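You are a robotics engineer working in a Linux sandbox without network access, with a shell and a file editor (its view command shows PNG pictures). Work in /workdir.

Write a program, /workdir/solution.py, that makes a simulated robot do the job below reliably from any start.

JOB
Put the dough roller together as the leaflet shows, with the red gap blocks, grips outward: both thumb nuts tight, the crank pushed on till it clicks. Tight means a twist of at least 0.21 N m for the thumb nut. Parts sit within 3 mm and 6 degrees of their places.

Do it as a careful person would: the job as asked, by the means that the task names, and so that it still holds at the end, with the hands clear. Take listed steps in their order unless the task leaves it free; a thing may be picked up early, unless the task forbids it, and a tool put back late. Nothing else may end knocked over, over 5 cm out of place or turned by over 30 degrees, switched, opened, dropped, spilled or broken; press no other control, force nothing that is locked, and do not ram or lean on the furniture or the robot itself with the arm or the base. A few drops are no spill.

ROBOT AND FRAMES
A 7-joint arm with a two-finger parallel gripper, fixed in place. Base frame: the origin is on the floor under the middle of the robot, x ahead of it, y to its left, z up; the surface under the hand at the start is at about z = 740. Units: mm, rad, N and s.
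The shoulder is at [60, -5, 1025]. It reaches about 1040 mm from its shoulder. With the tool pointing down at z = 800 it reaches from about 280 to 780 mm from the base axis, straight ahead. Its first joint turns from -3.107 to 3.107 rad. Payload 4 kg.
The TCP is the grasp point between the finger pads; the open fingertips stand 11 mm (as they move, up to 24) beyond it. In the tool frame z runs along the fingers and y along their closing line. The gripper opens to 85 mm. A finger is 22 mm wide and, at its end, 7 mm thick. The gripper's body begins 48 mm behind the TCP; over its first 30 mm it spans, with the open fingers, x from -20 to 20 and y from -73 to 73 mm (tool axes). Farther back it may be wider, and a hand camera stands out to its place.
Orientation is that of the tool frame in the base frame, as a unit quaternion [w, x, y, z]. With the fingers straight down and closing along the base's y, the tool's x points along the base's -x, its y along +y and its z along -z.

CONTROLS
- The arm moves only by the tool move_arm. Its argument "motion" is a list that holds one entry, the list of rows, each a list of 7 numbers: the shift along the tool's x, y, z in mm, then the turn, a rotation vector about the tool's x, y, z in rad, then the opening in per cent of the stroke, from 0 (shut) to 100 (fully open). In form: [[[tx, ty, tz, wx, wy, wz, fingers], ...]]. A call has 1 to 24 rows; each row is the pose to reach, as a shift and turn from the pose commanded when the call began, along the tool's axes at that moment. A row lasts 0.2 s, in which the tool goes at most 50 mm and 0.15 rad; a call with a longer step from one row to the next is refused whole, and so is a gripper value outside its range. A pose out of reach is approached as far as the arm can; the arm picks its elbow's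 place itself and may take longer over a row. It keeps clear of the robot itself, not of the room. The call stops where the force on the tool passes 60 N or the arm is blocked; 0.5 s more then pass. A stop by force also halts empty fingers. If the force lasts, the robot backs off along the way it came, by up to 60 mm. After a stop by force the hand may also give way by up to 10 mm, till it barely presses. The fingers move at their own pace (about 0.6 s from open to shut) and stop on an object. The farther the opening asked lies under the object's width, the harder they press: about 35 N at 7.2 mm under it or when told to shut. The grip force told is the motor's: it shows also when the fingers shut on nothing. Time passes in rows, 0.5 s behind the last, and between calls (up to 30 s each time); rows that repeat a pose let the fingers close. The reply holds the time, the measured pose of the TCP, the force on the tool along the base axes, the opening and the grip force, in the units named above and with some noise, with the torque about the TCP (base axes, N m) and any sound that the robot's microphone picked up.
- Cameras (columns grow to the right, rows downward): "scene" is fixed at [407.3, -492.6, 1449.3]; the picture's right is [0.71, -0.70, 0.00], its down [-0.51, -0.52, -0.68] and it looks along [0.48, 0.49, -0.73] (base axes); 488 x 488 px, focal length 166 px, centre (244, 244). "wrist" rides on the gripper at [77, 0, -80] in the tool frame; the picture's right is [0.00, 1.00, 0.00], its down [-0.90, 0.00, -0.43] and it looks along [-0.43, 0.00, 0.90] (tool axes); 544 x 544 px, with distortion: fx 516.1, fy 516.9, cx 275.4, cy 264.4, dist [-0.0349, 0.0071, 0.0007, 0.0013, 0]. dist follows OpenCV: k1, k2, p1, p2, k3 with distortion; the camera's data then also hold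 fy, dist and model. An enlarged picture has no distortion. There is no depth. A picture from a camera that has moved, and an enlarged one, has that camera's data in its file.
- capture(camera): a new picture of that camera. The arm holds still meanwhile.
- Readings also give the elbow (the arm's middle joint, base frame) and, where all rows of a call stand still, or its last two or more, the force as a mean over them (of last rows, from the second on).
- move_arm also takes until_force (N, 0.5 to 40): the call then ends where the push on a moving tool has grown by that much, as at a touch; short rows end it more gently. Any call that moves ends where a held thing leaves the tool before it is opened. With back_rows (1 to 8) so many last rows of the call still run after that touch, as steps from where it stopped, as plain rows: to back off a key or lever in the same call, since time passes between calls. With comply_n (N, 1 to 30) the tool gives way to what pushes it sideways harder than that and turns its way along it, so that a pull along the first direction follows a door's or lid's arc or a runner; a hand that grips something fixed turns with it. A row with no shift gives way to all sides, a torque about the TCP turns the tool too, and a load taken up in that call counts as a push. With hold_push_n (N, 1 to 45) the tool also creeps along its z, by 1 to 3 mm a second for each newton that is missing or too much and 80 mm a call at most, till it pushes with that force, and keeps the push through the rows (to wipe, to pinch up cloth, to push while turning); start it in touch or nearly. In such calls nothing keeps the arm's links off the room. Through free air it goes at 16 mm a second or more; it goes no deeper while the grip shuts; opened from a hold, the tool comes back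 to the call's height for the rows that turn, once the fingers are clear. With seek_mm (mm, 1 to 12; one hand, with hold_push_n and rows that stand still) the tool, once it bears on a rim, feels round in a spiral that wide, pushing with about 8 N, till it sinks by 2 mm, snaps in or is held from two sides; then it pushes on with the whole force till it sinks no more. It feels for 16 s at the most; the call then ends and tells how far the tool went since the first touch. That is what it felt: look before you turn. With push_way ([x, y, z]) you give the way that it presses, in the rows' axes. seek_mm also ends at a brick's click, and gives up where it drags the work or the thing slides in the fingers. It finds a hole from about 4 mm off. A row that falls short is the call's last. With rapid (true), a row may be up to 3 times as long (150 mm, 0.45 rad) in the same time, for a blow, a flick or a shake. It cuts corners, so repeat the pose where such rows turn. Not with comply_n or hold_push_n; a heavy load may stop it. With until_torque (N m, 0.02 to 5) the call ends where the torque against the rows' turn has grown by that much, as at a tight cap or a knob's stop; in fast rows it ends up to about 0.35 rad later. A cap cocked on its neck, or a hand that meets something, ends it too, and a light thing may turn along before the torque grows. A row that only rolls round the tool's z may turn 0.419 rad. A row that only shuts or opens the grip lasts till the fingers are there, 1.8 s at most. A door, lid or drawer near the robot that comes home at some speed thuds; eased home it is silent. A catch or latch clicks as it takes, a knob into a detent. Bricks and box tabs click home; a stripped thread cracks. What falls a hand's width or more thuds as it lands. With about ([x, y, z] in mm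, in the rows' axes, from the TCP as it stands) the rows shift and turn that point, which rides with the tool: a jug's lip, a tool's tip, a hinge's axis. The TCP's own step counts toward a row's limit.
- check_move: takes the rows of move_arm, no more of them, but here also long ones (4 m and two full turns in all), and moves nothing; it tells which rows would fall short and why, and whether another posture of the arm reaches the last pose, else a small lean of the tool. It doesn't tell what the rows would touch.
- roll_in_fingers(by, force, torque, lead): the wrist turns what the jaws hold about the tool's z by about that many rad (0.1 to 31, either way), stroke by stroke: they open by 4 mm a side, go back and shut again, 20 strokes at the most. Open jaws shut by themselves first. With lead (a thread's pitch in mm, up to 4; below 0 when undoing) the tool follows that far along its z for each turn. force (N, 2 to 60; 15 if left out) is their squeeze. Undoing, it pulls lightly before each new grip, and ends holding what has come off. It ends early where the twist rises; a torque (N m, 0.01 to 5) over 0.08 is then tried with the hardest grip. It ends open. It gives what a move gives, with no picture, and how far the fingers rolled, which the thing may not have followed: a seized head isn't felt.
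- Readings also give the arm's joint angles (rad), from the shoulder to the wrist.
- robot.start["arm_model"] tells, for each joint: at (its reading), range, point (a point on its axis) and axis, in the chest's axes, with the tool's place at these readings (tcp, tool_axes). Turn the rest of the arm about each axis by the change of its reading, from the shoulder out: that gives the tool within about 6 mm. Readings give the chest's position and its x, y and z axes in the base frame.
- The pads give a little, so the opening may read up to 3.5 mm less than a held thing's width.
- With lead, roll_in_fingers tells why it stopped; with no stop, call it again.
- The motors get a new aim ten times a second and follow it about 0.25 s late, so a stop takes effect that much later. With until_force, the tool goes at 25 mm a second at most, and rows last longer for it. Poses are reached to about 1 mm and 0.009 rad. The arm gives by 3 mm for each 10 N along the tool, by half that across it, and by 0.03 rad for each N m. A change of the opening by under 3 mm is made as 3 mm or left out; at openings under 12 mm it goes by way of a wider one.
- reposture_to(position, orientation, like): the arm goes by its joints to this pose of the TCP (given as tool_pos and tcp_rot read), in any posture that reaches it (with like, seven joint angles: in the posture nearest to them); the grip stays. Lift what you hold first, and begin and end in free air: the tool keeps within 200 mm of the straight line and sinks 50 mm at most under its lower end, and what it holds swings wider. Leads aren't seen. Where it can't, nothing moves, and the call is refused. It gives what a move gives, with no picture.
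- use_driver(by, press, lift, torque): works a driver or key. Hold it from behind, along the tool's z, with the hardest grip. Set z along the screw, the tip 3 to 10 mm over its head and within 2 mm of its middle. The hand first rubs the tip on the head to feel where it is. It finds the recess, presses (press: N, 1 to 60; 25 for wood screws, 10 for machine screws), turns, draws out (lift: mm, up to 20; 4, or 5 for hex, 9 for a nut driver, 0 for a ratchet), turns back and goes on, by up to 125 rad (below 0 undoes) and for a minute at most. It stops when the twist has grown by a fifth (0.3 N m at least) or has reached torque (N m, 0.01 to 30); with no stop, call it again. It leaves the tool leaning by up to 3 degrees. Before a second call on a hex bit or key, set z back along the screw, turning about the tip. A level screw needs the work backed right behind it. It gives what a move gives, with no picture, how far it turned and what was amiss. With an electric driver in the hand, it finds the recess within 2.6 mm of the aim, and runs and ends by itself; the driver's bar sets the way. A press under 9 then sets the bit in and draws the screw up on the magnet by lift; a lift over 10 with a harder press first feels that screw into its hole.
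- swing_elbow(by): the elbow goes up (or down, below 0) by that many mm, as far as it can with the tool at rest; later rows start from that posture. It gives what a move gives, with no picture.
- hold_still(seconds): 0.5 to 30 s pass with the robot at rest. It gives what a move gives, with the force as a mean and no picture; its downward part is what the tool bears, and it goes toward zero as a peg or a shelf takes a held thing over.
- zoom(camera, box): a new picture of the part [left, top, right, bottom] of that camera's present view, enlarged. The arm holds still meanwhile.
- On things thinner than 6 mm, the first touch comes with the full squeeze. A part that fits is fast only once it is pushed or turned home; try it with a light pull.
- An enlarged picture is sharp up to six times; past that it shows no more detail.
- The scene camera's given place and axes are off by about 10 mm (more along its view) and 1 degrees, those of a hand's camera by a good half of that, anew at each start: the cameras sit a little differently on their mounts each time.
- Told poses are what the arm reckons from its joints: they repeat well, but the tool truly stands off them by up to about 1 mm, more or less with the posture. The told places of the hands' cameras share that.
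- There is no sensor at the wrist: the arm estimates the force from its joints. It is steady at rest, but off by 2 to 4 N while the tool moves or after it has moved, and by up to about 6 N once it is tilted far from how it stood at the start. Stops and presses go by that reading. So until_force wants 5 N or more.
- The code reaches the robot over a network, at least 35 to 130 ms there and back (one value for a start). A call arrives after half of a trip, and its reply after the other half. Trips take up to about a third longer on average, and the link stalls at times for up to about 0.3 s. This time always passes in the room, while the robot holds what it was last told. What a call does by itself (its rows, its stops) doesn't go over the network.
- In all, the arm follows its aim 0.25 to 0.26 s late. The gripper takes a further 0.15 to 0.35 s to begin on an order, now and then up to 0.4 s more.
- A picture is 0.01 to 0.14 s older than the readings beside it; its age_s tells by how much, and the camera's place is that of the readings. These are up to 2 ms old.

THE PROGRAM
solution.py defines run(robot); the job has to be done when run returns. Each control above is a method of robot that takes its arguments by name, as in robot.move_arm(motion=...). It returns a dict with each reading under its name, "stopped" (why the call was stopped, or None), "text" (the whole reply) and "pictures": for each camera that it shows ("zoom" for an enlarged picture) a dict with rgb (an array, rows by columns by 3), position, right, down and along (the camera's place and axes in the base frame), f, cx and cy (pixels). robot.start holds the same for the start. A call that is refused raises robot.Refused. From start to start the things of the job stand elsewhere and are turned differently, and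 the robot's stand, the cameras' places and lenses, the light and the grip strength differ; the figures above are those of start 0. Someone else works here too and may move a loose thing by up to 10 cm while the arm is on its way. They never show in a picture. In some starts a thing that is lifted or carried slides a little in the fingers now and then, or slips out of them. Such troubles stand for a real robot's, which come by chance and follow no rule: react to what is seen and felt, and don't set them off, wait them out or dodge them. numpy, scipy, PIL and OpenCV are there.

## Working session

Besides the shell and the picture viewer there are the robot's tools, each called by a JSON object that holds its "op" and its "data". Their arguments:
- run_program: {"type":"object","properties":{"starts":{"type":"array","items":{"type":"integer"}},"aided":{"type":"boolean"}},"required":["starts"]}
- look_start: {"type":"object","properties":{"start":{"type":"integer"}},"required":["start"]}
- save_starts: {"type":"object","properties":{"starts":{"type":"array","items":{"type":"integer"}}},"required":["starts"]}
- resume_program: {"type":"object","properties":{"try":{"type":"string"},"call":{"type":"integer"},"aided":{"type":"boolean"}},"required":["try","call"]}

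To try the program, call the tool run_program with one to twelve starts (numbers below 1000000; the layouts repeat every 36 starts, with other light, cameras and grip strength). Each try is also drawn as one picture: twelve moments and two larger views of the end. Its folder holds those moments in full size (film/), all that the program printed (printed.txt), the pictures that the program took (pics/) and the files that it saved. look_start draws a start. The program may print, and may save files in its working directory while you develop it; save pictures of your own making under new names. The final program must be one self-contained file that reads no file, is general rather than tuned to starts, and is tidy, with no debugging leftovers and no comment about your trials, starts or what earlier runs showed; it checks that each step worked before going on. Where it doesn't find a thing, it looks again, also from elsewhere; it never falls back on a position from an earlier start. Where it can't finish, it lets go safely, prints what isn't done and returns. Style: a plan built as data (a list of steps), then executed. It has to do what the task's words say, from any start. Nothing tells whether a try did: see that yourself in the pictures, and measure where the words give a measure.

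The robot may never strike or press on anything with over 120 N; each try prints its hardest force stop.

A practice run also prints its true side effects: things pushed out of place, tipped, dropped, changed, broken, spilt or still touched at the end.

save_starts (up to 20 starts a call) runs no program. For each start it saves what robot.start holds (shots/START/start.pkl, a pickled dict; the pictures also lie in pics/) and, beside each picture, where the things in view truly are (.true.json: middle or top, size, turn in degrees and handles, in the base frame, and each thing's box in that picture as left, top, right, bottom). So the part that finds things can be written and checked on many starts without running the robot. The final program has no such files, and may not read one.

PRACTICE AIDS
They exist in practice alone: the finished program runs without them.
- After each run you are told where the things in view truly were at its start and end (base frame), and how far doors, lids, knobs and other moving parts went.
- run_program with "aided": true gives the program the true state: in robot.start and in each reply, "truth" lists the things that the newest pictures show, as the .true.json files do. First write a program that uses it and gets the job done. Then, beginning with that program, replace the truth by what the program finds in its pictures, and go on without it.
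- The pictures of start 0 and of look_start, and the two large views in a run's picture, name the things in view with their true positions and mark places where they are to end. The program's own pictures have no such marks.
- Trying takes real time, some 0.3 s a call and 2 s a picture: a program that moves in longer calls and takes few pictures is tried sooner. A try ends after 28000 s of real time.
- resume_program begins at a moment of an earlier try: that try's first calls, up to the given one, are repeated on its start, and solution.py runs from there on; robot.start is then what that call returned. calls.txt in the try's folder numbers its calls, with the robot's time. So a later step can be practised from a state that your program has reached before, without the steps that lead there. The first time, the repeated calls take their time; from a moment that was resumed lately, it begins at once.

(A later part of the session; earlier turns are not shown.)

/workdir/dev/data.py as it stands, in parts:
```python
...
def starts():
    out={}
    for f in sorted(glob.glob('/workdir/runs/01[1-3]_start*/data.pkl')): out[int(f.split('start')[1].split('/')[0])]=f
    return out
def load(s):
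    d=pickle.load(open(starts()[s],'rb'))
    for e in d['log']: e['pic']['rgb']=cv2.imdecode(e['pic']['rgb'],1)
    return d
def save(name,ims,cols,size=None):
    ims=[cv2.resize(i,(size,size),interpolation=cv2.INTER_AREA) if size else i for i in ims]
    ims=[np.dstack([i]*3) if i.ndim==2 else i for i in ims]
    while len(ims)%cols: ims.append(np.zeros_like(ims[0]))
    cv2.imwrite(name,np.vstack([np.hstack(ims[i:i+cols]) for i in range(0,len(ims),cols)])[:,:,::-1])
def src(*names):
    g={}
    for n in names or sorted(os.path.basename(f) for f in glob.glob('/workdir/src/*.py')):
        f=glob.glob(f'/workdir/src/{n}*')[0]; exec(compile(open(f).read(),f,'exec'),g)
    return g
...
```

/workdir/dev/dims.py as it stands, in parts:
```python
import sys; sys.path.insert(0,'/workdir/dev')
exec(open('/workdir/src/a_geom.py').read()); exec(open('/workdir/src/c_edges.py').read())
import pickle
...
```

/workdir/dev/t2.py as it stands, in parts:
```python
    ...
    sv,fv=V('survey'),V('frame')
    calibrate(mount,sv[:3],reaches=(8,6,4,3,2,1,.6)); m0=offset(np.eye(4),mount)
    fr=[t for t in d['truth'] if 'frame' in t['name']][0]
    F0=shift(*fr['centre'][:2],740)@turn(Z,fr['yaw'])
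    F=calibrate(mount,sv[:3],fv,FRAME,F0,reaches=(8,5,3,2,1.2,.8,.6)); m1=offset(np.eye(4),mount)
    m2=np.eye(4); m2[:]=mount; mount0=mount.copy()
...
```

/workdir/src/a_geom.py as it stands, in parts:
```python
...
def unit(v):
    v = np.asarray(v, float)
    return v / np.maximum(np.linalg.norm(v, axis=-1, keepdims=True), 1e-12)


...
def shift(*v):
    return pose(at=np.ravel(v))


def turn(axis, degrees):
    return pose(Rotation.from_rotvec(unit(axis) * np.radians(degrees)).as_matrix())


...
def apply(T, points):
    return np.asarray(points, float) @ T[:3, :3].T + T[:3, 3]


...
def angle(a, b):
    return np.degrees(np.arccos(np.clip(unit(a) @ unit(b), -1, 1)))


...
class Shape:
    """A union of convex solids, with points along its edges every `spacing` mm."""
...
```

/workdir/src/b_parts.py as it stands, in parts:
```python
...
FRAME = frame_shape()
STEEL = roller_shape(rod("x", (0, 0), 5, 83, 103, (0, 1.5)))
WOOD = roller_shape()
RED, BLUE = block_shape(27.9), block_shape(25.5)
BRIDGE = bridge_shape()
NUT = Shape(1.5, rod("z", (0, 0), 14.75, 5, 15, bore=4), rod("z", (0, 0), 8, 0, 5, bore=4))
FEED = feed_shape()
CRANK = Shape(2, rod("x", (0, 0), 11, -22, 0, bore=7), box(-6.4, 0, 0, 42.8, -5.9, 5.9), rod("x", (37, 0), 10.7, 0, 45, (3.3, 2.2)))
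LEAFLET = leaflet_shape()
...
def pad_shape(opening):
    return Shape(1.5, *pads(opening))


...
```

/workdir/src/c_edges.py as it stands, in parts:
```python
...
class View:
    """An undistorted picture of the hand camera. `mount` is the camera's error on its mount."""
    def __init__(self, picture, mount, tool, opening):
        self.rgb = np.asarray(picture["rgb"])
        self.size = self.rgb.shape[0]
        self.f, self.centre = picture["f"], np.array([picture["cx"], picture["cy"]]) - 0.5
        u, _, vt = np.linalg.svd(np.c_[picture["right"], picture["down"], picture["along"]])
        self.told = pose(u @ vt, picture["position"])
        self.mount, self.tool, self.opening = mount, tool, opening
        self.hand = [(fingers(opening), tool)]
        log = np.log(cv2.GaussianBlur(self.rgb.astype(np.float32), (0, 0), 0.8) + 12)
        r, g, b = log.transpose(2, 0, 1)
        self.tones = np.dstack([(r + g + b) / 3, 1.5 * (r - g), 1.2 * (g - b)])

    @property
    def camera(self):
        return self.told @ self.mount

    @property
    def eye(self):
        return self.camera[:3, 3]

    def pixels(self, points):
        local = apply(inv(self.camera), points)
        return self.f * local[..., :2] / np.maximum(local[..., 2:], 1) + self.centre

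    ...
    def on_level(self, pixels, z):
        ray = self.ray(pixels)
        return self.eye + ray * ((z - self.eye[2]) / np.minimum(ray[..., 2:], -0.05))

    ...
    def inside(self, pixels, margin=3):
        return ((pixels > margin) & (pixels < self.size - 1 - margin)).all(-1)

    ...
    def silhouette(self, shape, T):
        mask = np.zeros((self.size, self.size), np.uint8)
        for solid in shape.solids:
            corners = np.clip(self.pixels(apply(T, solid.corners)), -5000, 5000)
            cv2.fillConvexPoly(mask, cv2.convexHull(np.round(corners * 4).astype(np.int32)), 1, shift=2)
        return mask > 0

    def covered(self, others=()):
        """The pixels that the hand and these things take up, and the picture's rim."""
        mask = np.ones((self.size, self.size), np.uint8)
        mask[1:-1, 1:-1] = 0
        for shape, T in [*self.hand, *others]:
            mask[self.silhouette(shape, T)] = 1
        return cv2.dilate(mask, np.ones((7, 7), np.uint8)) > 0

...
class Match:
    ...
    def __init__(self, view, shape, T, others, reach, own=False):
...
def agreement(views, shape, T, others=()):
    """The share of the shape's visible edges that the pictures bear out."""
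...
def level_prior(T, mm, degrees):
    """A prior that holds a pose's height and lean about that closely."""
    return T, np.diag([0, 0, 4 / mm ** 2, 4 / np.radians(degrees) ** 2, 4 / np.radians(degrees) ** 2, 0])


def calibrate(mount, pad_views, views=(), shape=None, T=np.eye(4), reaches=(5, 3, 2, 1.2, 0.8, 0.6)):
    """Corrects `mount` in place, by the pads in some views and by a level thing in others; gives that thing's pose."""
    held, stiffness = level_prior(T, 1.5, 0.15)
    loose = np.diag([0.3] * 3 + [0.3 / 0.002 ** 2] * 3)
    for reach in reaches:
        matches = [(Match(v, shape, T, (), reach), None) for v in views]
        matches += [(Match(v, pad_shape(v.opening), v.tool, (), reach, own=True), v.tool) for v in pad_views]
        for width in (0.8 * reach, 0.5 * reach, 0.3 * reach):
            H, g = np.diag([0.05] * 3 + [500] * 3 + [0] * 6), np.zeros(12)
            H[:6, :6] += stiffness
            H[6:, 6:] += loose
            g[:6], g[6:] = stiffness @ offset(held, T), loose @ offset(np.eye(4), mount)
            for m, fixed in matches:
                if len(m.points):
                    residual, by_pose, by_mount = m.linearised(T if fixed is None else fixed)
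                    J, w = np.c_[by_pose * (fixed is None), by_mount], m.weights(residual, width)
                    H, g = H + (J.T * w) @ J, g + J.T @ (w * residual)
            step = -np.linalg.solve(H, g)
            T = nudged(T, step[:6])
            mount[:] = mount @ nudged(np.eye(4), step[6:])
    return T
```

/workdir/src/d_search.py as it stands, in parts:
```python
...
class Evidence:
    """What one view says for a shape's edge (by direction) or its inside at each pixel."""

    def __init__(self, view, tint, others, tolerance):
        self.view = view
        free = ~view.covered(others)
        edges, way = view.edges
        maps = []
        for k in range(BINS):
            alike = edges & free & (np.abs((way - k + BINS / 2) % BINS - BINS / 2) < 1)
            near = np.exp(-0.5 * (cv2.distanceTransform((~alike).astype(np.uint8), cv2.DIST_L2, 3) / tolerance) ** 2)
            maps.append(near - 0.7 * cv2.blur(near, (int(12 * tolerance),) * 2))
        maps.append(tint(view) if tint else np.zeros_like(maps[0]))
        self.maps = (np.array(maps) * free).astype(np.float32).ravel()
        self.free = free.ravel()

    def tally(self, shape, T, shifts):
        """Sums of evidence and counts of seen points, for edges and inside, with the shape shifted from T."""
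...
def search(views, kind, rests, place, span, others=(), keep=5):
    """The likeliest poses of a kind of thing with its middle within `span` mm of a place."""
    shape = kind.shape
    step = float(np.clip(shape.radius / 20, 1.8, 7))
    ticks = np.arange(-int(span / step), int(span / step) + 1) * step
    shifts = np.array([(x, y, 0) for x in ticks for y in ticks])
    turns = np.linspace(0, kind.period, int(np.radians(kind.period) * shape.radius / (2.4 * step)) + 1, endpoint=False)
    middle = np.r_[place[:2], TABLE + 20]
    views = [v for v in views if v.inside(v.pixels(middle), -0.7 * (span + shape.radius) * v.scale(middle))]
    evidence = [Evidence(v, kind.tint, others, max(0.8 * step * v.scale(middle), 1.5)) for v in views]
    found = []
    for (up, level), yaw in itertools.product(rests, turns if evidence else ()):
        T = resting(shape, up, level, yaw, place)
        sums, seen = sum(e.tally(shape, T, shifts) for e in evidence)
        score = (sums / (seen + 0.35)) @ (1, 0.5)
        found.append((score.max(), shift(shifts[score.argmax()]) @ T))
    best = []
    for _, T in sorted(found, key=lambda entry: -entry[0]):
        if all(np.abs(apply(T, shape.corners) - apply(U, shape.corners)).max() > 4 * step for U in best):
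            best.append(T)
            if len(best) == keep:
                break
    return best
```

View /workdir/dev/m.png

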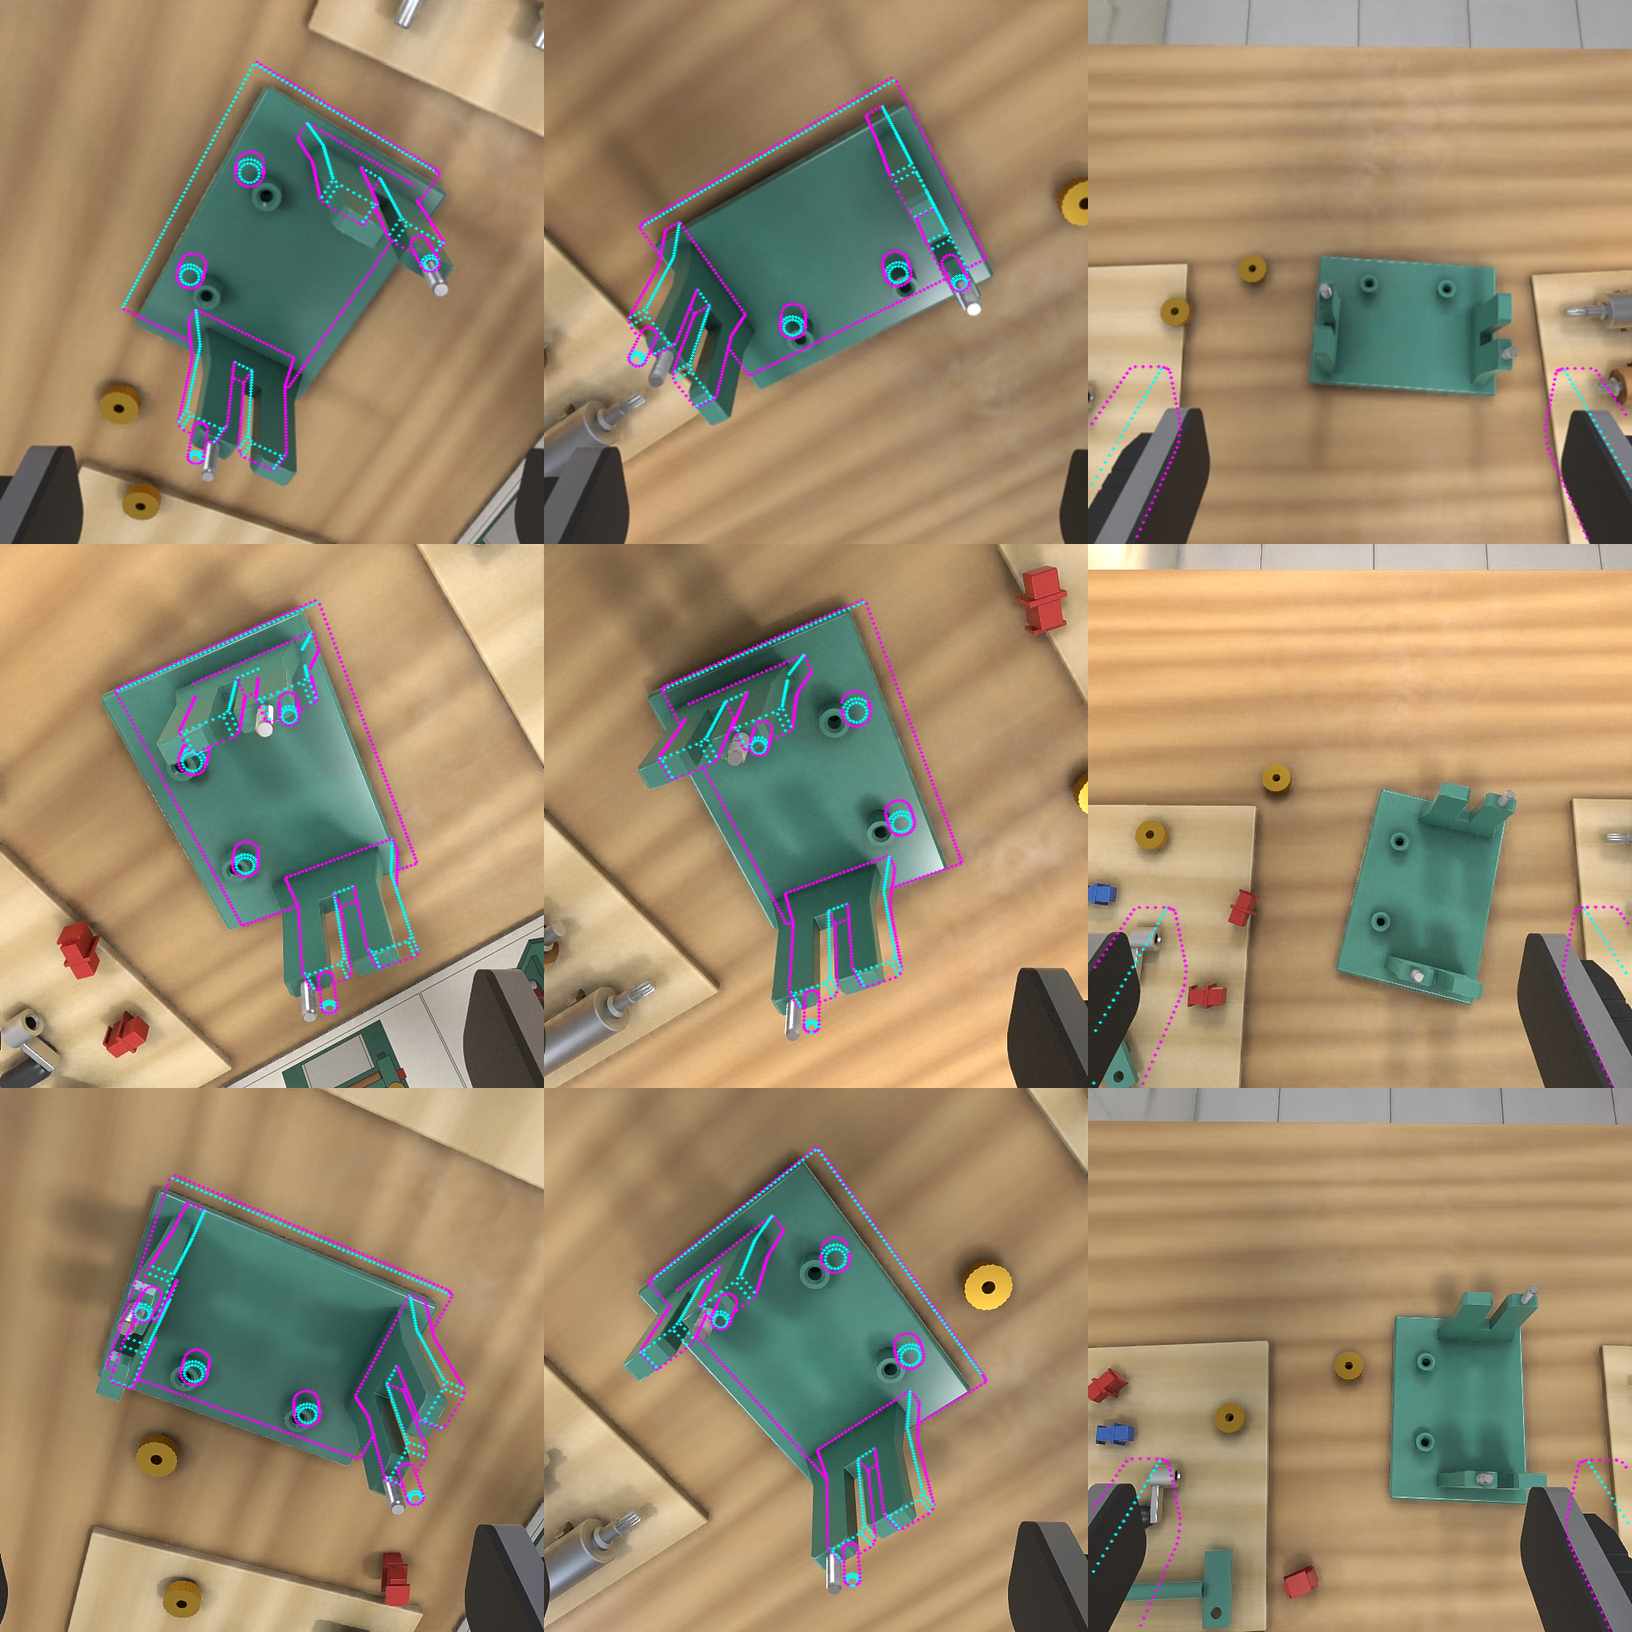

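```bash
cd /workdir && python - <<'E'
s=open('/workdir/src/d_search.py').read()
s=s.replace('''    def __init__(self, view, tint, others, tolerance):
        self.view = view
        free = ~view.covered(others)
''','''    def __init__(self, view, tint, free, tolerance):
        self.view = view
''')
s=s.replace("Evidence(v, kind.tint, others, max(","Evidence(v, kind.tint, ~v.covered(others), max(")
s+='''

def find_pads(views):
    """Shifts the camera on its mount till the pads lie where the blend of these views shows them."""
    view = views[0].blended(views)
    ticks = np.arange(-20, 21.0)
    shifts = np.array(list(itertools.product(ticks, ticks, ticks[::2])))
    evidence = Evidence(view, None, np.ones((view.size, view.size), bool), 4)
    parts = np.array_split(shifts @ view.camera[:3, :3].T, 8)
    score = np.concatenate([evidence.tally(pad_shape(view.opening), view.tool, part)[0, :, 0] for part in parts])
    view.mount[:] = view.mount @ shift(-shifts[score.argmax()])
    calibrate(view.mount, [view], reaches=(2, 1.2, 0.8, 0.6))
    return view
'''
open('/workdir/src/d_search.py','w').write(s)
s=open('/workdir/src/c_edges.py').read()
s=s.replace('''        self.rgb = np.asarray(picture["rgb"])
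''','''        self.picture, self.rgb = picture, np.asarray(picture["rgb"])
''')
s=s.replace('''    @property
    def camera(self):''','''    def blended(self, views):
        """This view with the mean of those pictures, in which only the fingers stay sharp."""
        return View({**self.picture, "rgb": np.mean([v.rgb for v in views], 0)}, self.mount, self.tool, self.opening)

    @property
    def camera(self):''')
open('/workdir/src/c_edges.py','w').write(s)
s=open('/workdir/dev/t2.py').read()
s=s.replace("calibrate(mount,sv[:3],reaches=(8,6,4,3,2,1,.6));","pv=find_pads(sv);").replace("calibrate(mount,sv[:3],fv,FRAME,F0,reaches=(8,5,3,2,1.2,.8,.6))","calibrate(mount,[pv],fv,FRAME,F0,reaches=(8,5,3,2,1.2,.8,.6))")
open('/workdir/dev/t2.py','w').write(s)
E
cd dev && time python t2.py
```

```text
32 pads [-1.74  1.91  5.33] [-0.   -0.07 -0.04] all [-1.93  2.08  5.98] [ 0.32 -0.1   0.03] F [-0.06 -0.27  1.1 ] agree 0.66 spread [0.09 0.09 0.51] pad res 0.31
0 pads [ 2.6   6.79 -0.22] [-0.16  0.07 -0.05] all [1.99 6.95 0.1 ] [-0.14  0.56  0.14] F [-0.42 -0.89 -0.02] agree 0.65 spread [0.12 0.5  0.44] pad res 0.22
1 pads [-4.65 -8.1  -4.06] [ 0.15 -0.07  0.11] all [-3.57 -8.31 -6.31] [ 0.76 -0.42  0.07] F [-0.39 -0.12 -0.97] agree 0.61 spread [0.45 0.2  0.41] pad res 0.26
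10 pads [0.51 3.56 0.23] [-0.08 -0.   -0.03] all [1.33 3.55 1.14] [ 0.28 -0.59 -0.46] F [-0.41 -0.4  -0.09] agree 0.69 spread [0.15 0.07 0.22] pad res 0.37
11 pads [ 7.86 -2.81  3.02] [ 0.09  0.21 -0.09] all [ 8.11 -3.71  2.94] [-0.25 -0.15 -0.18] F [0.84 0.75 0.87] agree 0.65 spread [0.15 0.26 0.24] pad res 0.22
2 pads [1.87 2.27 0.32] [-0.05  0.05 -0.03] all [1.8  2.09 0.1 ] [-0.    0.12 -0.11] F [ 0.32 -0.49  0.09] agree 0.63 spread [0.25 0.21 0.14] pad res 0.24
3 pads [ 4.28  0.05 -1.24] [-0.01  0.11 -0.07] all [ 3.88  0.19 -2.08] [-0.19  0.5   0.38] F [-0.17  0.8  -0.32] agree 0.66 spread [0.14 0.12 0.28] pad res 0.15
4 pads [-0.51  4.93 -3.61] [-0.14 -0.02 -0.01] all [-0.19  5.6  -3.34] [ 0.35 -0.33  0.07] F [ 0.71  0.18 -0.43] agree 0.66 spread [0.37 0.4  0.27] pad res 0.33
5 pads [ 1.1  -3.39 -6.91] [0.02 0.03 0.04] all [ 2.01 -1.85 -8.95] [ 0.59 -0.66 -0.14] F [-0.44  0.9  -0.81] agree 0.67 spread [0.04 0.21 0.45] pad res 0.21
6 pads [0.56 2.54 6.41] [-0.01  0.01 -0.01] all [0.16 2.76 6.96] [0.08 0.27 0.05] F [0.25 1.15 0.69] agree 0.60 spread [0.36 0.56 0.63] pad res 0.20
7 pads [-0.4   6.73 -2.74] [-0.18 -0.01  0.01] all [-0.46  6.22 -2.66] [-0.49  0.02 -0.09] F [ 1.22  0.04 -0.11] agree 0.67 spread [0.41 0.17 0.21] pad res 0.16
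8 pads [1.43 1.66 0.27] [-0.03  0.04 -0.  ] all [-0.31  1.34  1.45] [0.31 0.25 0.12] F [0.92 1.27 0.19] agree 0.66 spread [0.27 0.28 0.25] pad res 0.61
9 pads [-0.11  2.41 -2.81] [-0.08  0.01  0.03] all [-0.1   3.27 -2.57] [-0.19  0.16 -0.05] F [-1.76  1.7  -0.44] agree 0.64 spread [0.29 0.24 0.21] pad res 0.34
13 pads [-3.12 -0.47 -4.84] [-0.04 -0.05  0.1 ] all [-2.41 -0.49 -6.82] [-0.16 -0.69  0.01] F [-0.05  0.96 -0.53] agree 0.61 spread [0.35 0.31 0.11] pad res 0.29
15 pads [ 1.53 -2.1   3.93] [ 0.08  0.04 -0.  ] all [ 1.93 -1.73  3.76] [ 0.32 -0.03 -0.16] F [ 0.22 -0.24  0.57] agree 0.58 spread [0.16 0.18 0.24] pad res 0.32
16 pads [ 7.36 -5.24  1.29] [ 0.13  0.2  -0.06] all [ 7.78 -4.56  1.53] [ 0.49 -0.27 -0.26] F [0.59 0.01 0.93] agree 0.65 spread [0.3  0.42 0.4 ] pad res 0.27
21 pads [-1.11 -1.13 -6.85] [-0.03 -0.01  0.04] all [-1.11 -0.96 -8.42] [0.13 0.1  0.12] F [ 0.35 -0.05 -0.96] agree 0.63 spread [0.22 0.15 0.38] pad res 0.38
24 pads [ 5.65 -1.52  0.33] [ 0.04  0.17 -0.04] all [ 5.24 -2.01  0.69] [0.21 0.25 0.15] F [ 0.36  0.1  -0.56] agree 0.66 spread [0.15 0.24 0.16] pad res 0.28
26 pads [1.89 0.18 2.15] [0.01 0.06 0.  ] all [1.61 0.23 1.45] [-0.2   0.19 -0.15] F [-0.74 -0.96 -0.31] agree 0.67 spread [0.13 0.1  0.42] pad res 0.20
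34 pads [3.25 8.04 0.2 ] [-0.18  0.11 -0.01] all [2.91 7.89 0.05] [-0.25  0.33 -0.05] F [-0.1   0.52  0.01] agree 0.68 spread [0.11 0.09 0.5 ] pad res 0.17
real	0m15.170s
user	0m14.941s
sys	0m0.177s
```

```bash
cd /workdir && python - <<'E'
s=open('/workdir/src/d_search.py').read()
i=s.index('def find_pads')
s=s[:i]+'''def find_pads(views):
    """Shifts the camera on its mount till the pads lie where these views show them."""
    ticks = np.arange(-20, 21.0)
    shifts = np.array(list(itertools.product(ticks, ticks, ticks[::2])))
    score = 0
    for view in views:
        evidence, shape = Evidence(view, None, np.ones((view.size, view.size), bool), 4), pad_shape(view.opening)
        parts = np.array_split(shifts @ view.camera[:3, :3].T, 8)
        score += np.concatenate([evidence.tally(shape, view.tool, part)[0, :, 0] for part in parts])
    mount = views[0].mount
    mount[:] = mount @ shift(-shifts[score.argmax()])
    calibrate(mount, views, reaches=(2, 1.2, 0.8, 0.6))
'''
open('/workdir/src/d_search.py','w').write(s)
s=open('/workdir/src/c_edges.py').read()
i=s.index('    def blended'); j=s.index('    @property\n    def camera')
s=s[:i]+s[j:]
s=s.replace('''self.picture, self.rgb = picture, np.asarray''','''self.rgb = np.asarray''')
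s=s.replace("loose = np.diag([0.3] * 3 + [0.3 / 0.002 ** 2] * 3)","loose = np.diag([0.03] * 3 + [0.1 / 0.002 ** 2] * 3)")
open('/workdir/src/c_edges.py','w').write(s)
s=open('/workdir/dev/t2.py').read()
s=s.replace("pv=find_pads(sv);","find_pads(sv[::2]);").replace("calibrate(mount,[pv],","calibrate(mount,sv,")
open('/workdir/dev/t2.py','w').write(s)
E
cd dev && time python t2.py | cut -d' ' -f1- | sed 's/pads.*all/all/'
```

```text
32 all [-1.43  2.05  6.53] [ 0.36 -0.18  0.23] F [-0.   -0.24  0.54] agree 0.66 spread [0.16 0.11 0.44] pad res 0.23
0 all [ 1.64  7.39 -0.4 ] [-0.11  0.62  0.07] F [-0.42 -0.87  0.46] agree 0.65 spread [0.12 0.51 0.49] pad res 0.16
1 all [-4.25 -8.22 -6.28] [ 0.78 -0.33 -0.09] F [-0.38 -0.14 -1.09] agree 0.61 spread [0.41 0.2  0.4 ] pad res 0.16
10 all [0.38 4.02 1.01] [ 0.34 -0.44 -0.81] F [-0.4  -0.41  0.03] agree 0.69 spread [0.15 0.06 0.22] pad res 0.12
11 all [ 8.69 -3.06  3.46] [-0.13 -0.25 -0.03] F [0.86 0.75 0.45] agree 0.65 spread [0.23 0.25 0.18] pad res 0.15
2 all [1.27 2.25 0.08] [ 0.02  0.2  -0.23] F [ 0.33 -0.49  0.09] agree 0.62 spread [0.26 0.21 0.14] pad res 0.15
3 all [ 4.31  0.24 -2.26] [-0.2   0.43  0.62] F [-0.17  0.8  -0.09] agree 0.66 spread [0.15 0.14 0.28] pad res 0.12
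4 all [ 0.78  6.13 -4.41] [ 0.36 -0.49  0.41] F [0.72 0.17 0.57] agree 0.66 spread [0.32 0.43 0.24] pad res 0.12
5 all [  1.8   -1.42 -10.1 ] [ 0.58 -0.63 -0.28] F [-0.44  0.89  0.33] agree 0.66 spread [0.06 0.18 0.37] pad res 0.16
6 all [0.25 2.74 7.41] [ 0.1   0.26 -0.06] F [0.25 1.15 0.31] agree 0.60 spread [0.39 0.54 0.67] pad res 0.13
7 all [-0.18  6.53 -3.17] [-0.48 -0.03  0.04] F [1.21 0.04 0.44] agree 0.67 spread [0.42 0.17 0.22] pad res 0.14
8 all [2.45 2.07 1.03] [ 0.39 -0.18  0.81] F [0.93 1.24 0.61] agree 0.65 spread [0.24 0.27 0.23] pad res 0.14
9 all [-0.33  2.62 -2.99] [-0.3   0.19 -0.06] F [-1.76  1.69 -0.14] agree 0.64 spread [0.5  0.24 0.16] pad res 0.23
13 all [-2.16  0.25 -7.25] [-0.09 -0.72  0.02] F [-0.05  0.97 -0.05] agree 0.60 spread [0.33 0.32 0.14] pad res 0.14
15 all [ 1.17 -1.75  4.33] [ 0.35  0.09 -0.37] F [ 0.24 -0.24  0.1 ] agree 0.58 spread [0.15 0.24 0.25] pad res 0.12
16 all [ 7.94 -5.14  2.04] [ 0.43 -0.29 -0.31] F [ 0.59 -0.01  0.42] agree 0.64 spread [0.27 0.46 0.43] pad res 0.13
21 all [-2.22 -0.   -9.55] [ 0.19  0.27 -0.23] F [ 0.34 -0.06  0.21] agree 0.63 spread [0.24 0.16 0.35] pad res 0.13
24 all [ 5.85 -1.23  0.15] [0.29 0.16 0.37] F [ 0.3   0.11 -0.14] agree 0.66 spread [0.24 0.27 0.15] pad res 0.16
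26 all [1.25 0.05 1.87] [-0.2   0.25 -0.23] F [-0.74 -0.96 -0.77] agree 0.67 spread [0.13 0.09 0.42] pad res 0.10
34 all [ 3.12  8.14 -0.39] [-0.24  0.29 -0.02] F [-0.1   0.52  0.42] agree 0.68 spread [0.12 0.09 0.48] pad res 0.15
real	0m23.170s
user	0m22.992s
sys	0m0.218s
```

```bash
cd /workdir && cat >> src/d_search.py <<'E'


def merit(views, kind, T, others):
    """How well the pictures bear out the thing at this pose: by its edges, less its share of the wrong colour."""
    edges = agreement(views, kind.shape, T, others)
    if kind.tint is None:
        return edges
    right = seen = 0
    for view in views:
        shown = view.silhouette(kind.shape, T) & ~view.covered(others)
        right, seen = right + kind.tint(view)[shown].sum(), seen + shown.sum()
    return edges * min(0.3 + right / (seen + 1), 1)


def locate(views, kind, rests, place, span, others=(), keep=5):
    """The best fitting pose of a kind of thing near a place, and its merit."""
    best = (0, None)
    for T in search(views, kind, rests, place, span, others, keep):
        near = [v for v in views if v.inside(v.pixels(apply(T, kind.shape.corners))).any()]
        wide = np.clip(kind.shape.radius / 8, 3, 12)
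        T = fit(near, kind.shape, T, others, (wide, 0.6 * wide, 2, 1.2, 0.8), level_prior(T, 6, 8))
        best = max(best, (merit(near, kind, T, others), T), key=lambda entry: entry[0])
    return best
E
cat > dev/t4.py <<'E'
from data import *
import time
G=src('a','b','c','d_search'); globals().update(G)
np.set_printoptions(precision=1,suppress=True,linewidth=200)
Kind=namedtuple('Kind','shape tint period rests')
def tipped(*deg): return [(0,np.sin(np.radians(d)),np.cos(np.radians(d))) for d in deg]
def on(ups,levels=(740,750)): return list(itertools.product(ups,levels))
K={'steel roller':Kind(STEEL,None,360,on([Z],[750])),
 'feed table':Kind(FEED,None,360,on(tipped(0,42,52,62,72,82,92,102,112),[742,750])),
 'red gap block':Kind(RED,None,360,on([Z,Y,-Y,-Z,X,-X,unit([1,0,1.2]),unit([-1,0,1.2])])),
 'top bridge':Kind(BRIDGE,None,360,on(tipped(0,29))),
 'thumb nut':Kind(NUT,None,360,on(tipped(0,44))),
 'roller crank':Kind(CRANK,None,360,on([Z,-Z],[750]))}
M=pickle.load(open('mounts.pkl','rb'))
half=int(sys.argv[1]); out={}
for s in sorted(starts())[half::2]:
    d=load(s); mount,F=M[s]; res=[]
    groups={}
    for e in d['log']:
        if e['tag'] in K: groups.setdefault((e['tag'],tuple(e['point'])),[]).append(View(e['pic'],mount,e['tool'],e['opening']))
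    line=f'{s}:'
    for (name,p),vs in groups.items():
        k=K[name]; t0=time.time()
        m,T=locate(vs,k,k.rests,np.array(p),20,[(FRAME,F)])
        res.append((name,p,m,T)); mid=apply(T,k.shape.middle)
        line+=f' {name.split()[1][:4] if "roller c" in name or "top" in name or "nut" in name else name[:4]} {m:.2f} d{np.linalg.norm(mid-p):.1f} t{angle(T[:3,2],Z):.0f}'+(f'({time.time()-t0:.0f}s)' if time.time()-t0>3 else '')+';'
    print(line,flush=True); out[s]=res
pickle.dump(out,open(f'gt{half}.pkl','wb'))
E
cd dev && time (python t4.py 0 > o0 & python t4.py 1 > o1; wait); cat o0 o1
```

```text
0: feed 0.64 d1.1 t68; stee 0.64 d1.8 t0; nut 0.76 d1.3 t0; red  0.78 d1.3 t90; red  0.79 d1.7 t1; nut 0.79 d1.9 t1; cran 0.72 d1.2 t1; brid 0.67 d1.4 t0;
2: feed 0.65 d1.0 t0; stee 0.57 d2.0 t0; nut 0.81 d1.4 t0; nut 0.80 d1.4 t1; cran 0.72 d0.7 t1; brid 0.72 d0.9 t29; red  0.85 d0.8 t0; red  0.85 d0.4 t1;
4: feed 0.61 d1.3 t4; stee 0.68 d0.5 t0; nut 0.87 d0.9 t1; red  0.87 d1.6 t0; nut 0.67 d0.5 t1; brid 0.75 d0.2 t0; cran 0.77 d0.9 t0; red  0.63 d1.2 t2;
6: stee 0.45 d1.2 t0; feed 0.59 d0.9 t1; red  0.71 d1.1 t89; red  0.78 d1.0 t1; nut 0.86 d1.7 t0; nut 0.73 d1.0 t0; brid 0.59 d1.7 t1; cran 0.70 d0.9 t0;
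8: feed 0.74 d1.3 t110; stee 0.58 d0.7 t0; nut 0.84 d1.6 t0; red  0.85 d1.3 t1; nut 0.71 d1.5 t0; brid 0.58 d1.1 t4; cran 0.72 d1.2 t1; red  0.86 d1.8 t0;
10: stee 0.59 d0.7 t0; feed 0.63 d0.3 t2; nut 0.78 d0.9 t0; nut 0.84 d0.9 t0; red  0.84 d0.8 t0; red  0.84 d0.8 t1; brid 0.77 d0.7 t1; cran 0.77 d0.7 t1;
13: brid 0.62 d1.3 t4; cran 0.69 d0.9 t0; nut 0.74 d1.3 t0; red  0.81 d1.7 t1; red  0.69 d1.4 t0; nut 0.81 d1.7 t0; feed 0.61 d1.3 t0; stee 0.55 d0.8 t0;
16: feed 0.70 d0.9 t1; stee 0.67 d0.3 t0; nut 0.88 d0.7 t0; red  0.79 d0.5 t93; nut 0.87 d0.8 t1; brid 0.72 d0.6 t0; cran 0.77 d0.2 t0; red  0.86 d0.7 t1;
24: nut 0.89 d1.1 t1; cran 0.76 d0.2 t1; brid 0.72 d0.5 t0; red  0.86 d1.0 t1; red  0.84 d0.7 t1; nut 0.87 d0.8 t1; stee 0.63 d0.3 t0; feed 0.45 d1.6 t44;
32: feed 0.66 d0.7 t77; stee 0.61 d0.6 t0; red  0.81 d0.7 t41; nut 0.77 d0.8 t44; nut 0.87 d1.3 t1; red  0.84 d1.8 t0; cran 0.73 d0.9 t1; brid 0.72 d0.7 t4;
1: feed 0.67 d1.4 t68; stee 0.60 d1.0 t0; nut 0.88 d0.6 t1; nut 0.87 d0.5 t0; cran 0.71 d0.6 t1; red  0.77 d1.1 t0; brid 0.69 d0.4 t4; red  0.82 d0.7 t1;
3: feed 0.62 d0.4 t1; stee 0.50 d1.1 t0; nut 0.75 d1.1 t0; red  0.83 d1.0 t0; nut 0.66 d0.8 t0; red  0.84 d1.0 t1; cran 0.63 d0.8 t0; brid 0.70 d0.4 t4;
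5: stee 0.55 d0.6 t0; feed 0.68 d0.8 t0; nut 0.82 d0.8 t1; red  0.85 d0.4 t90; cran 0.73 d1.0 t1; nut 0.86 d1.3 t0; brid 0.73 d0.7 t4; red  0.84 d1.5 t1;
7: feed 0.62 d2.2 t85; stee 0.68 d0.9 t0; nut 0.85 d1.7 t0; red  0.83 d1.8 t90; nut 0.65 d2.1 t1; brid 0.75 d1.0 t0; cran 0.74 d0.4 t1; red  0.77 d1.6 t1;
9: red  0.86 d1.8 t1; cran 0.74 d2.1 t1; brid 0.67 d1.7 t0; nut 0.87 d1.8 t1; nut 0.86 d1.5 t1; red  0.84 d2.0 t0; feed 0.72 d1.6 t77; stee 0.62 d2.6 t0;
11: feed 0.63 d1.9 t1; stee 0.65 d1.4 t0; nut 0.88 d1.8 t0; red  0.82 d1.5 t0; red  0.85 d1.6 t1; nut 0.88 d2.1 t0; cran 0.75 d0.8 t1; brid 0.73 d1.0 t4;
15: stee 0.60 d0.8 t0; feed 0.63 d0.7 t1; red  0.79 d1.3 t1; nut 0.73 d0.7 t1; nut 0.81 d1.6 t1; red  0.77 d0.8 t1; brid 0.67 d1.5 t0; cran 0.71 d1.0 t1;
21: red  0.81 d1.4 t1; cran 0.70 d0.5 t0; brid 0.77 d0.4 t0; red  0.84 d1.7 t1; nut 0.88 d1.5 t0; nut 0.85 d1.6 t0; stee 0.65 d0.7 t0; feed 0.69 d0.8 t68;
26: feed 0.47 d2.0 t44; stee 0.64 d2.0 t0; nut 0.75 d1.6 t0; red  0.75 d1.1 t89; nut 0.81 d0.7 t0; cran 0.73 d1.3 t1; brid 0.75 d1.5 t0; red  0.83 d1.5 t0;
34: stee 0.65 d0.6 t0; feed 0.71 d1.2 t1; nut 0.86 d1.5 t0; nut 0.87 d1.6 t0; red  0.82 d1.8 t1; cran 0.70 d1.3 t1; brid 0.77 d1.1 t4; red  0.83 d0.9 t0;
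real	1m23.183s
user	2m39.660s
sys	0m1.868s
```

```bash
cd /workdir/dev && cat > t5.py <<'E'
from data import *
G=src('a','b','c','d_search'); globals().update(G)
import matplotlib; matplotlib.use('Agg')
E
python -c "import matplotlib" 2>&1; cat > t5.py <<'E'
from data import *
G=src('a','b','c','d_search'); globals().update(G)
np.set_printoptions(precision=2,suppress=True,linewidth=200)
M=pickle.load(open('mounts.pkl','rb')); gt={**pickle.load(open('gt0.pkl','rb')),**pickle.load(open('gt1.pkl','rb'))}
SH={'steel roller':STEEL,'feed table':FEED,'red gap block':RED,'top bridge':BRIDGE,'thumb nut':NUT,'roller crank':Shape(2,CRANK.solids[2])}
P={}; W={}
for s in sorted(starts()):
    d=load(s); mount,F=M[s]
    sv=[View(e['pic'],mount,e['tool'],e['opening']) for e in d['log'] if e['tag']=='survey']
    ref=np.median(np.concatenate([v.tones[~v.covered()][::7] for v in sv]),0)
    fing=np.median(np.concatenate([v.tones[v.silhouette(pad_shape(85),v.tool)][::7] for v in sv]),0)
    print(s,ref,fing,np.array([np.median(v.tones[~v.covered()][::7],0)-ref for v in sv]).std(0))
    things=[(n,SH[n],T) for n,p,m,T in gt[s]]+[('frame',FRAME,F)]
    for t in d['truth']:
        B=shift(*t['centre'][:2],740)@turn(Z,t['yaw'])
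        if 'wooden' in t['name']: things.append(('wood',Shape(3,WOOD.solids[0]),shift(t['centre'])@turn(Z,t['yaw']+90)))
        if 'blue' in t['name']: things.append(('blue',BLUE,shift(0,0,10)@B))
        if 'leaflet' in t['name']: things.append(('leaflet',LEAFLET,B@shift(0,-97,0)))
    for v in sv:
        cov=v.covered(); allm=cov.copy()
        for n,sh,T in things:
            m=v.silhouette(sh,T); allm|=cv2.dilate(m.astype(np.uint8),np.ones((5,5)))>0
            m=(cv2.erode(m.astype(np.uint8),np.ones((5,5)))>0)&~cov
            P.setdefault(n,[]).append((v.tones[m]-ref)[::max(1,m.sum()//300)])
        yy,xx=np.mgrid[:544,:544]; w=v.on_level(np.dstack([xx,yy]),740)
        m=~allm&(w[...,0]>420)&(w[...,0]<900)&(abs(w[...,1])<560)
        P.setdefault('bg',[]).append((v.tones[m]-ref)[::40])
ims=[]
for n,l in P.items():
    a=np.concatenate(l); print(n,*[np.percentile(a[:,k],[2,10,50,90,98]) for k in range(3)])
    H=np.histogram2d(a[:,2],a[:,1],bins=320,range=[[-1.6,1.6],[-1.6,1.6]])[0][::-1]
    im=np.dstack([np.clip(np.log1p(H)/np.log1p(H.max())*400,0,255).astype(np.uint8)]*3)
    im[10::50,:,2]=150; im[:,10::50,2]=150; im[160,:,0]=200; im[:,160,0]=200
    cv2.putText(im,n,(3,14),0,.5,(255,255,0),1); ims.append(im)
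save('m.png',ims,4)
E
python t5.py
```

```text
Traceback (most recent call last):
  File "<string>", line 1, in <module>
    import matplotlib
ModuleNotFoundError: No module named 'matplotlib'
0 [4.94 0.23 0.38] [3.89 0.04 0.13] [0.05 0.04 0.03]
1 [4.99 0.26 0.31] [4.03 0.05 0.03] [0.06 0.02 0.01]
2 [5.07 0.26 0.36] [4.05 0.06 0.08] [0.03 0.03 0.02]
3 [4.97 0.29 0.39] [3.93 0.09 0.13] [0.03 0.04 0.03]
4 [4.9  0.35 0.41] [3.92 0.13 0.11] [0.04 0.03 0.02]
5 [4.96 0.28 0.36] [3.97 0.08 0.1 ] [0.06 0.05 0.03]
6 [5.08 0.17 0.3 ] [ 4.06 -0.04  0.02] [0.04 0.04 0.03]
7 [4.98 0.24 0.31] [3.93 0.04 0.06] [0.07 0.05 0.04]
8 [5.02 0.3  0.36] [4.   0.1  0.09] [0.03 0.04 0.03]
9 [5.09 0.36 0.4 ] [4.1  0.2  0.14] [0.03 0.02 0.01]
10 [5.05 0.32 0.36] [4.04 0.11 0.08] [0.03 0.04 0.03]
11 [5.13 0.27 0.34] [4.24 0.07 0.07] [0.05 0.04 0.03]
13 [5.05 0.26 0.36] [4.04 0.1  0.13] [0.08 0.04 0.02]
15 [5.05 0.17 0.3 ] [ 4.04 -0.03  0.04] [0.04 0.08 0.07]
16 [4.98 0.25 0.32] [4.1  0.03 0.  ] [0.05 0.03 0.01]
21 [4.95 0.33 0.45] [3.99 0.13 0.17] [0.06 0.02 0.02]
24 [4.99 0.36 0.43] [4.06 0.17 0.14] [0.02 0.02 0.01]
26 [5.15 0.22 0.34] [4.15 0.02 0.09] [0.04 0.08 0.07]
32 [5.05 0.29 0.37] [4.02 0.1  0.1 ] [0.04 0.04 0.03]
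34 [5.06 0.2  0.36] [4.13 0.04 0.09] [0.09 0.04 0.05]
feed table [-0.35 -0.13  0.28  0.51  0.61] [-0.3  -0.27 -0.25 -0.06  0.02] [-0.38 -0.35 -0.32 -0.05  0.02]
steel roller [-0.46 -0.35 -0.08  0.41  0.56] [-0.3  -0.27 -0.23 -0.07 -0.02] [-0.39 -0.35 -0.31 -0.09 -0.02]
thumb nut [-1.55 -0.77 -0.44 -0.16  0.38] [-0.2   0.07  0.11  0.19  0.33] [0.08 0.6  0.8  0.85 0.97]
red gap block [-0.98 -0.73 -0.45 -0.3  -0.2 ] [0.53 0.76 1.06 1.2  1.28] [-0.3  -0.29 -0.26 -0.08 -0.01]
roller crank [-1.07 -0.97 -0.75 -0.42 -0.15] [-0.29 -0.28 -0.26 -0.2  -0.14] [-0.37 -0.36 -0.33 -0.25 -0.16]
top bridge [-0.75 -0.4  -0.21 -0.01  0.3 ] [-0.96 -0.93 -0.87 -0.59 -0.35] [-0.29 -0.25 -0.21 -0.18 -0.12]
frame [-0.88 -0.68 -0.35 -0.16 -0.02] [-1.07 -1.02 -0.94 -0.7  -0.32] [-0.26 -0.22 -0.2  -0.16 -0.06]
wood [-0.75 -0.53 -0.25 -0.04  0.05] [-0.18  0.1   0.18  0.25  0.28] [-0.26  0.02  0.12  0.2   0.23]
leaflet [-0.94 -0.52  0.2   0.33  0.38] [-0.81 -0.38 -0.22 -0.18 -0.04] [-0.31 -0.29 -0.26 -0.2  -0.07]
blue [-0.71 -0.51 -0.29 -0.19 -0.14] [-0.9  -0.87 -0.79 -0.44 -0.24] [-0.94 -0.92 -0.87 -0.68 -0.43]
bg [-0.39 -0.21 -0.    0.19  0.29] [-0.2  -0.1   0.01  0.06  0.09] [-0.29 -0.08  0.02  0.06  0.08]
```

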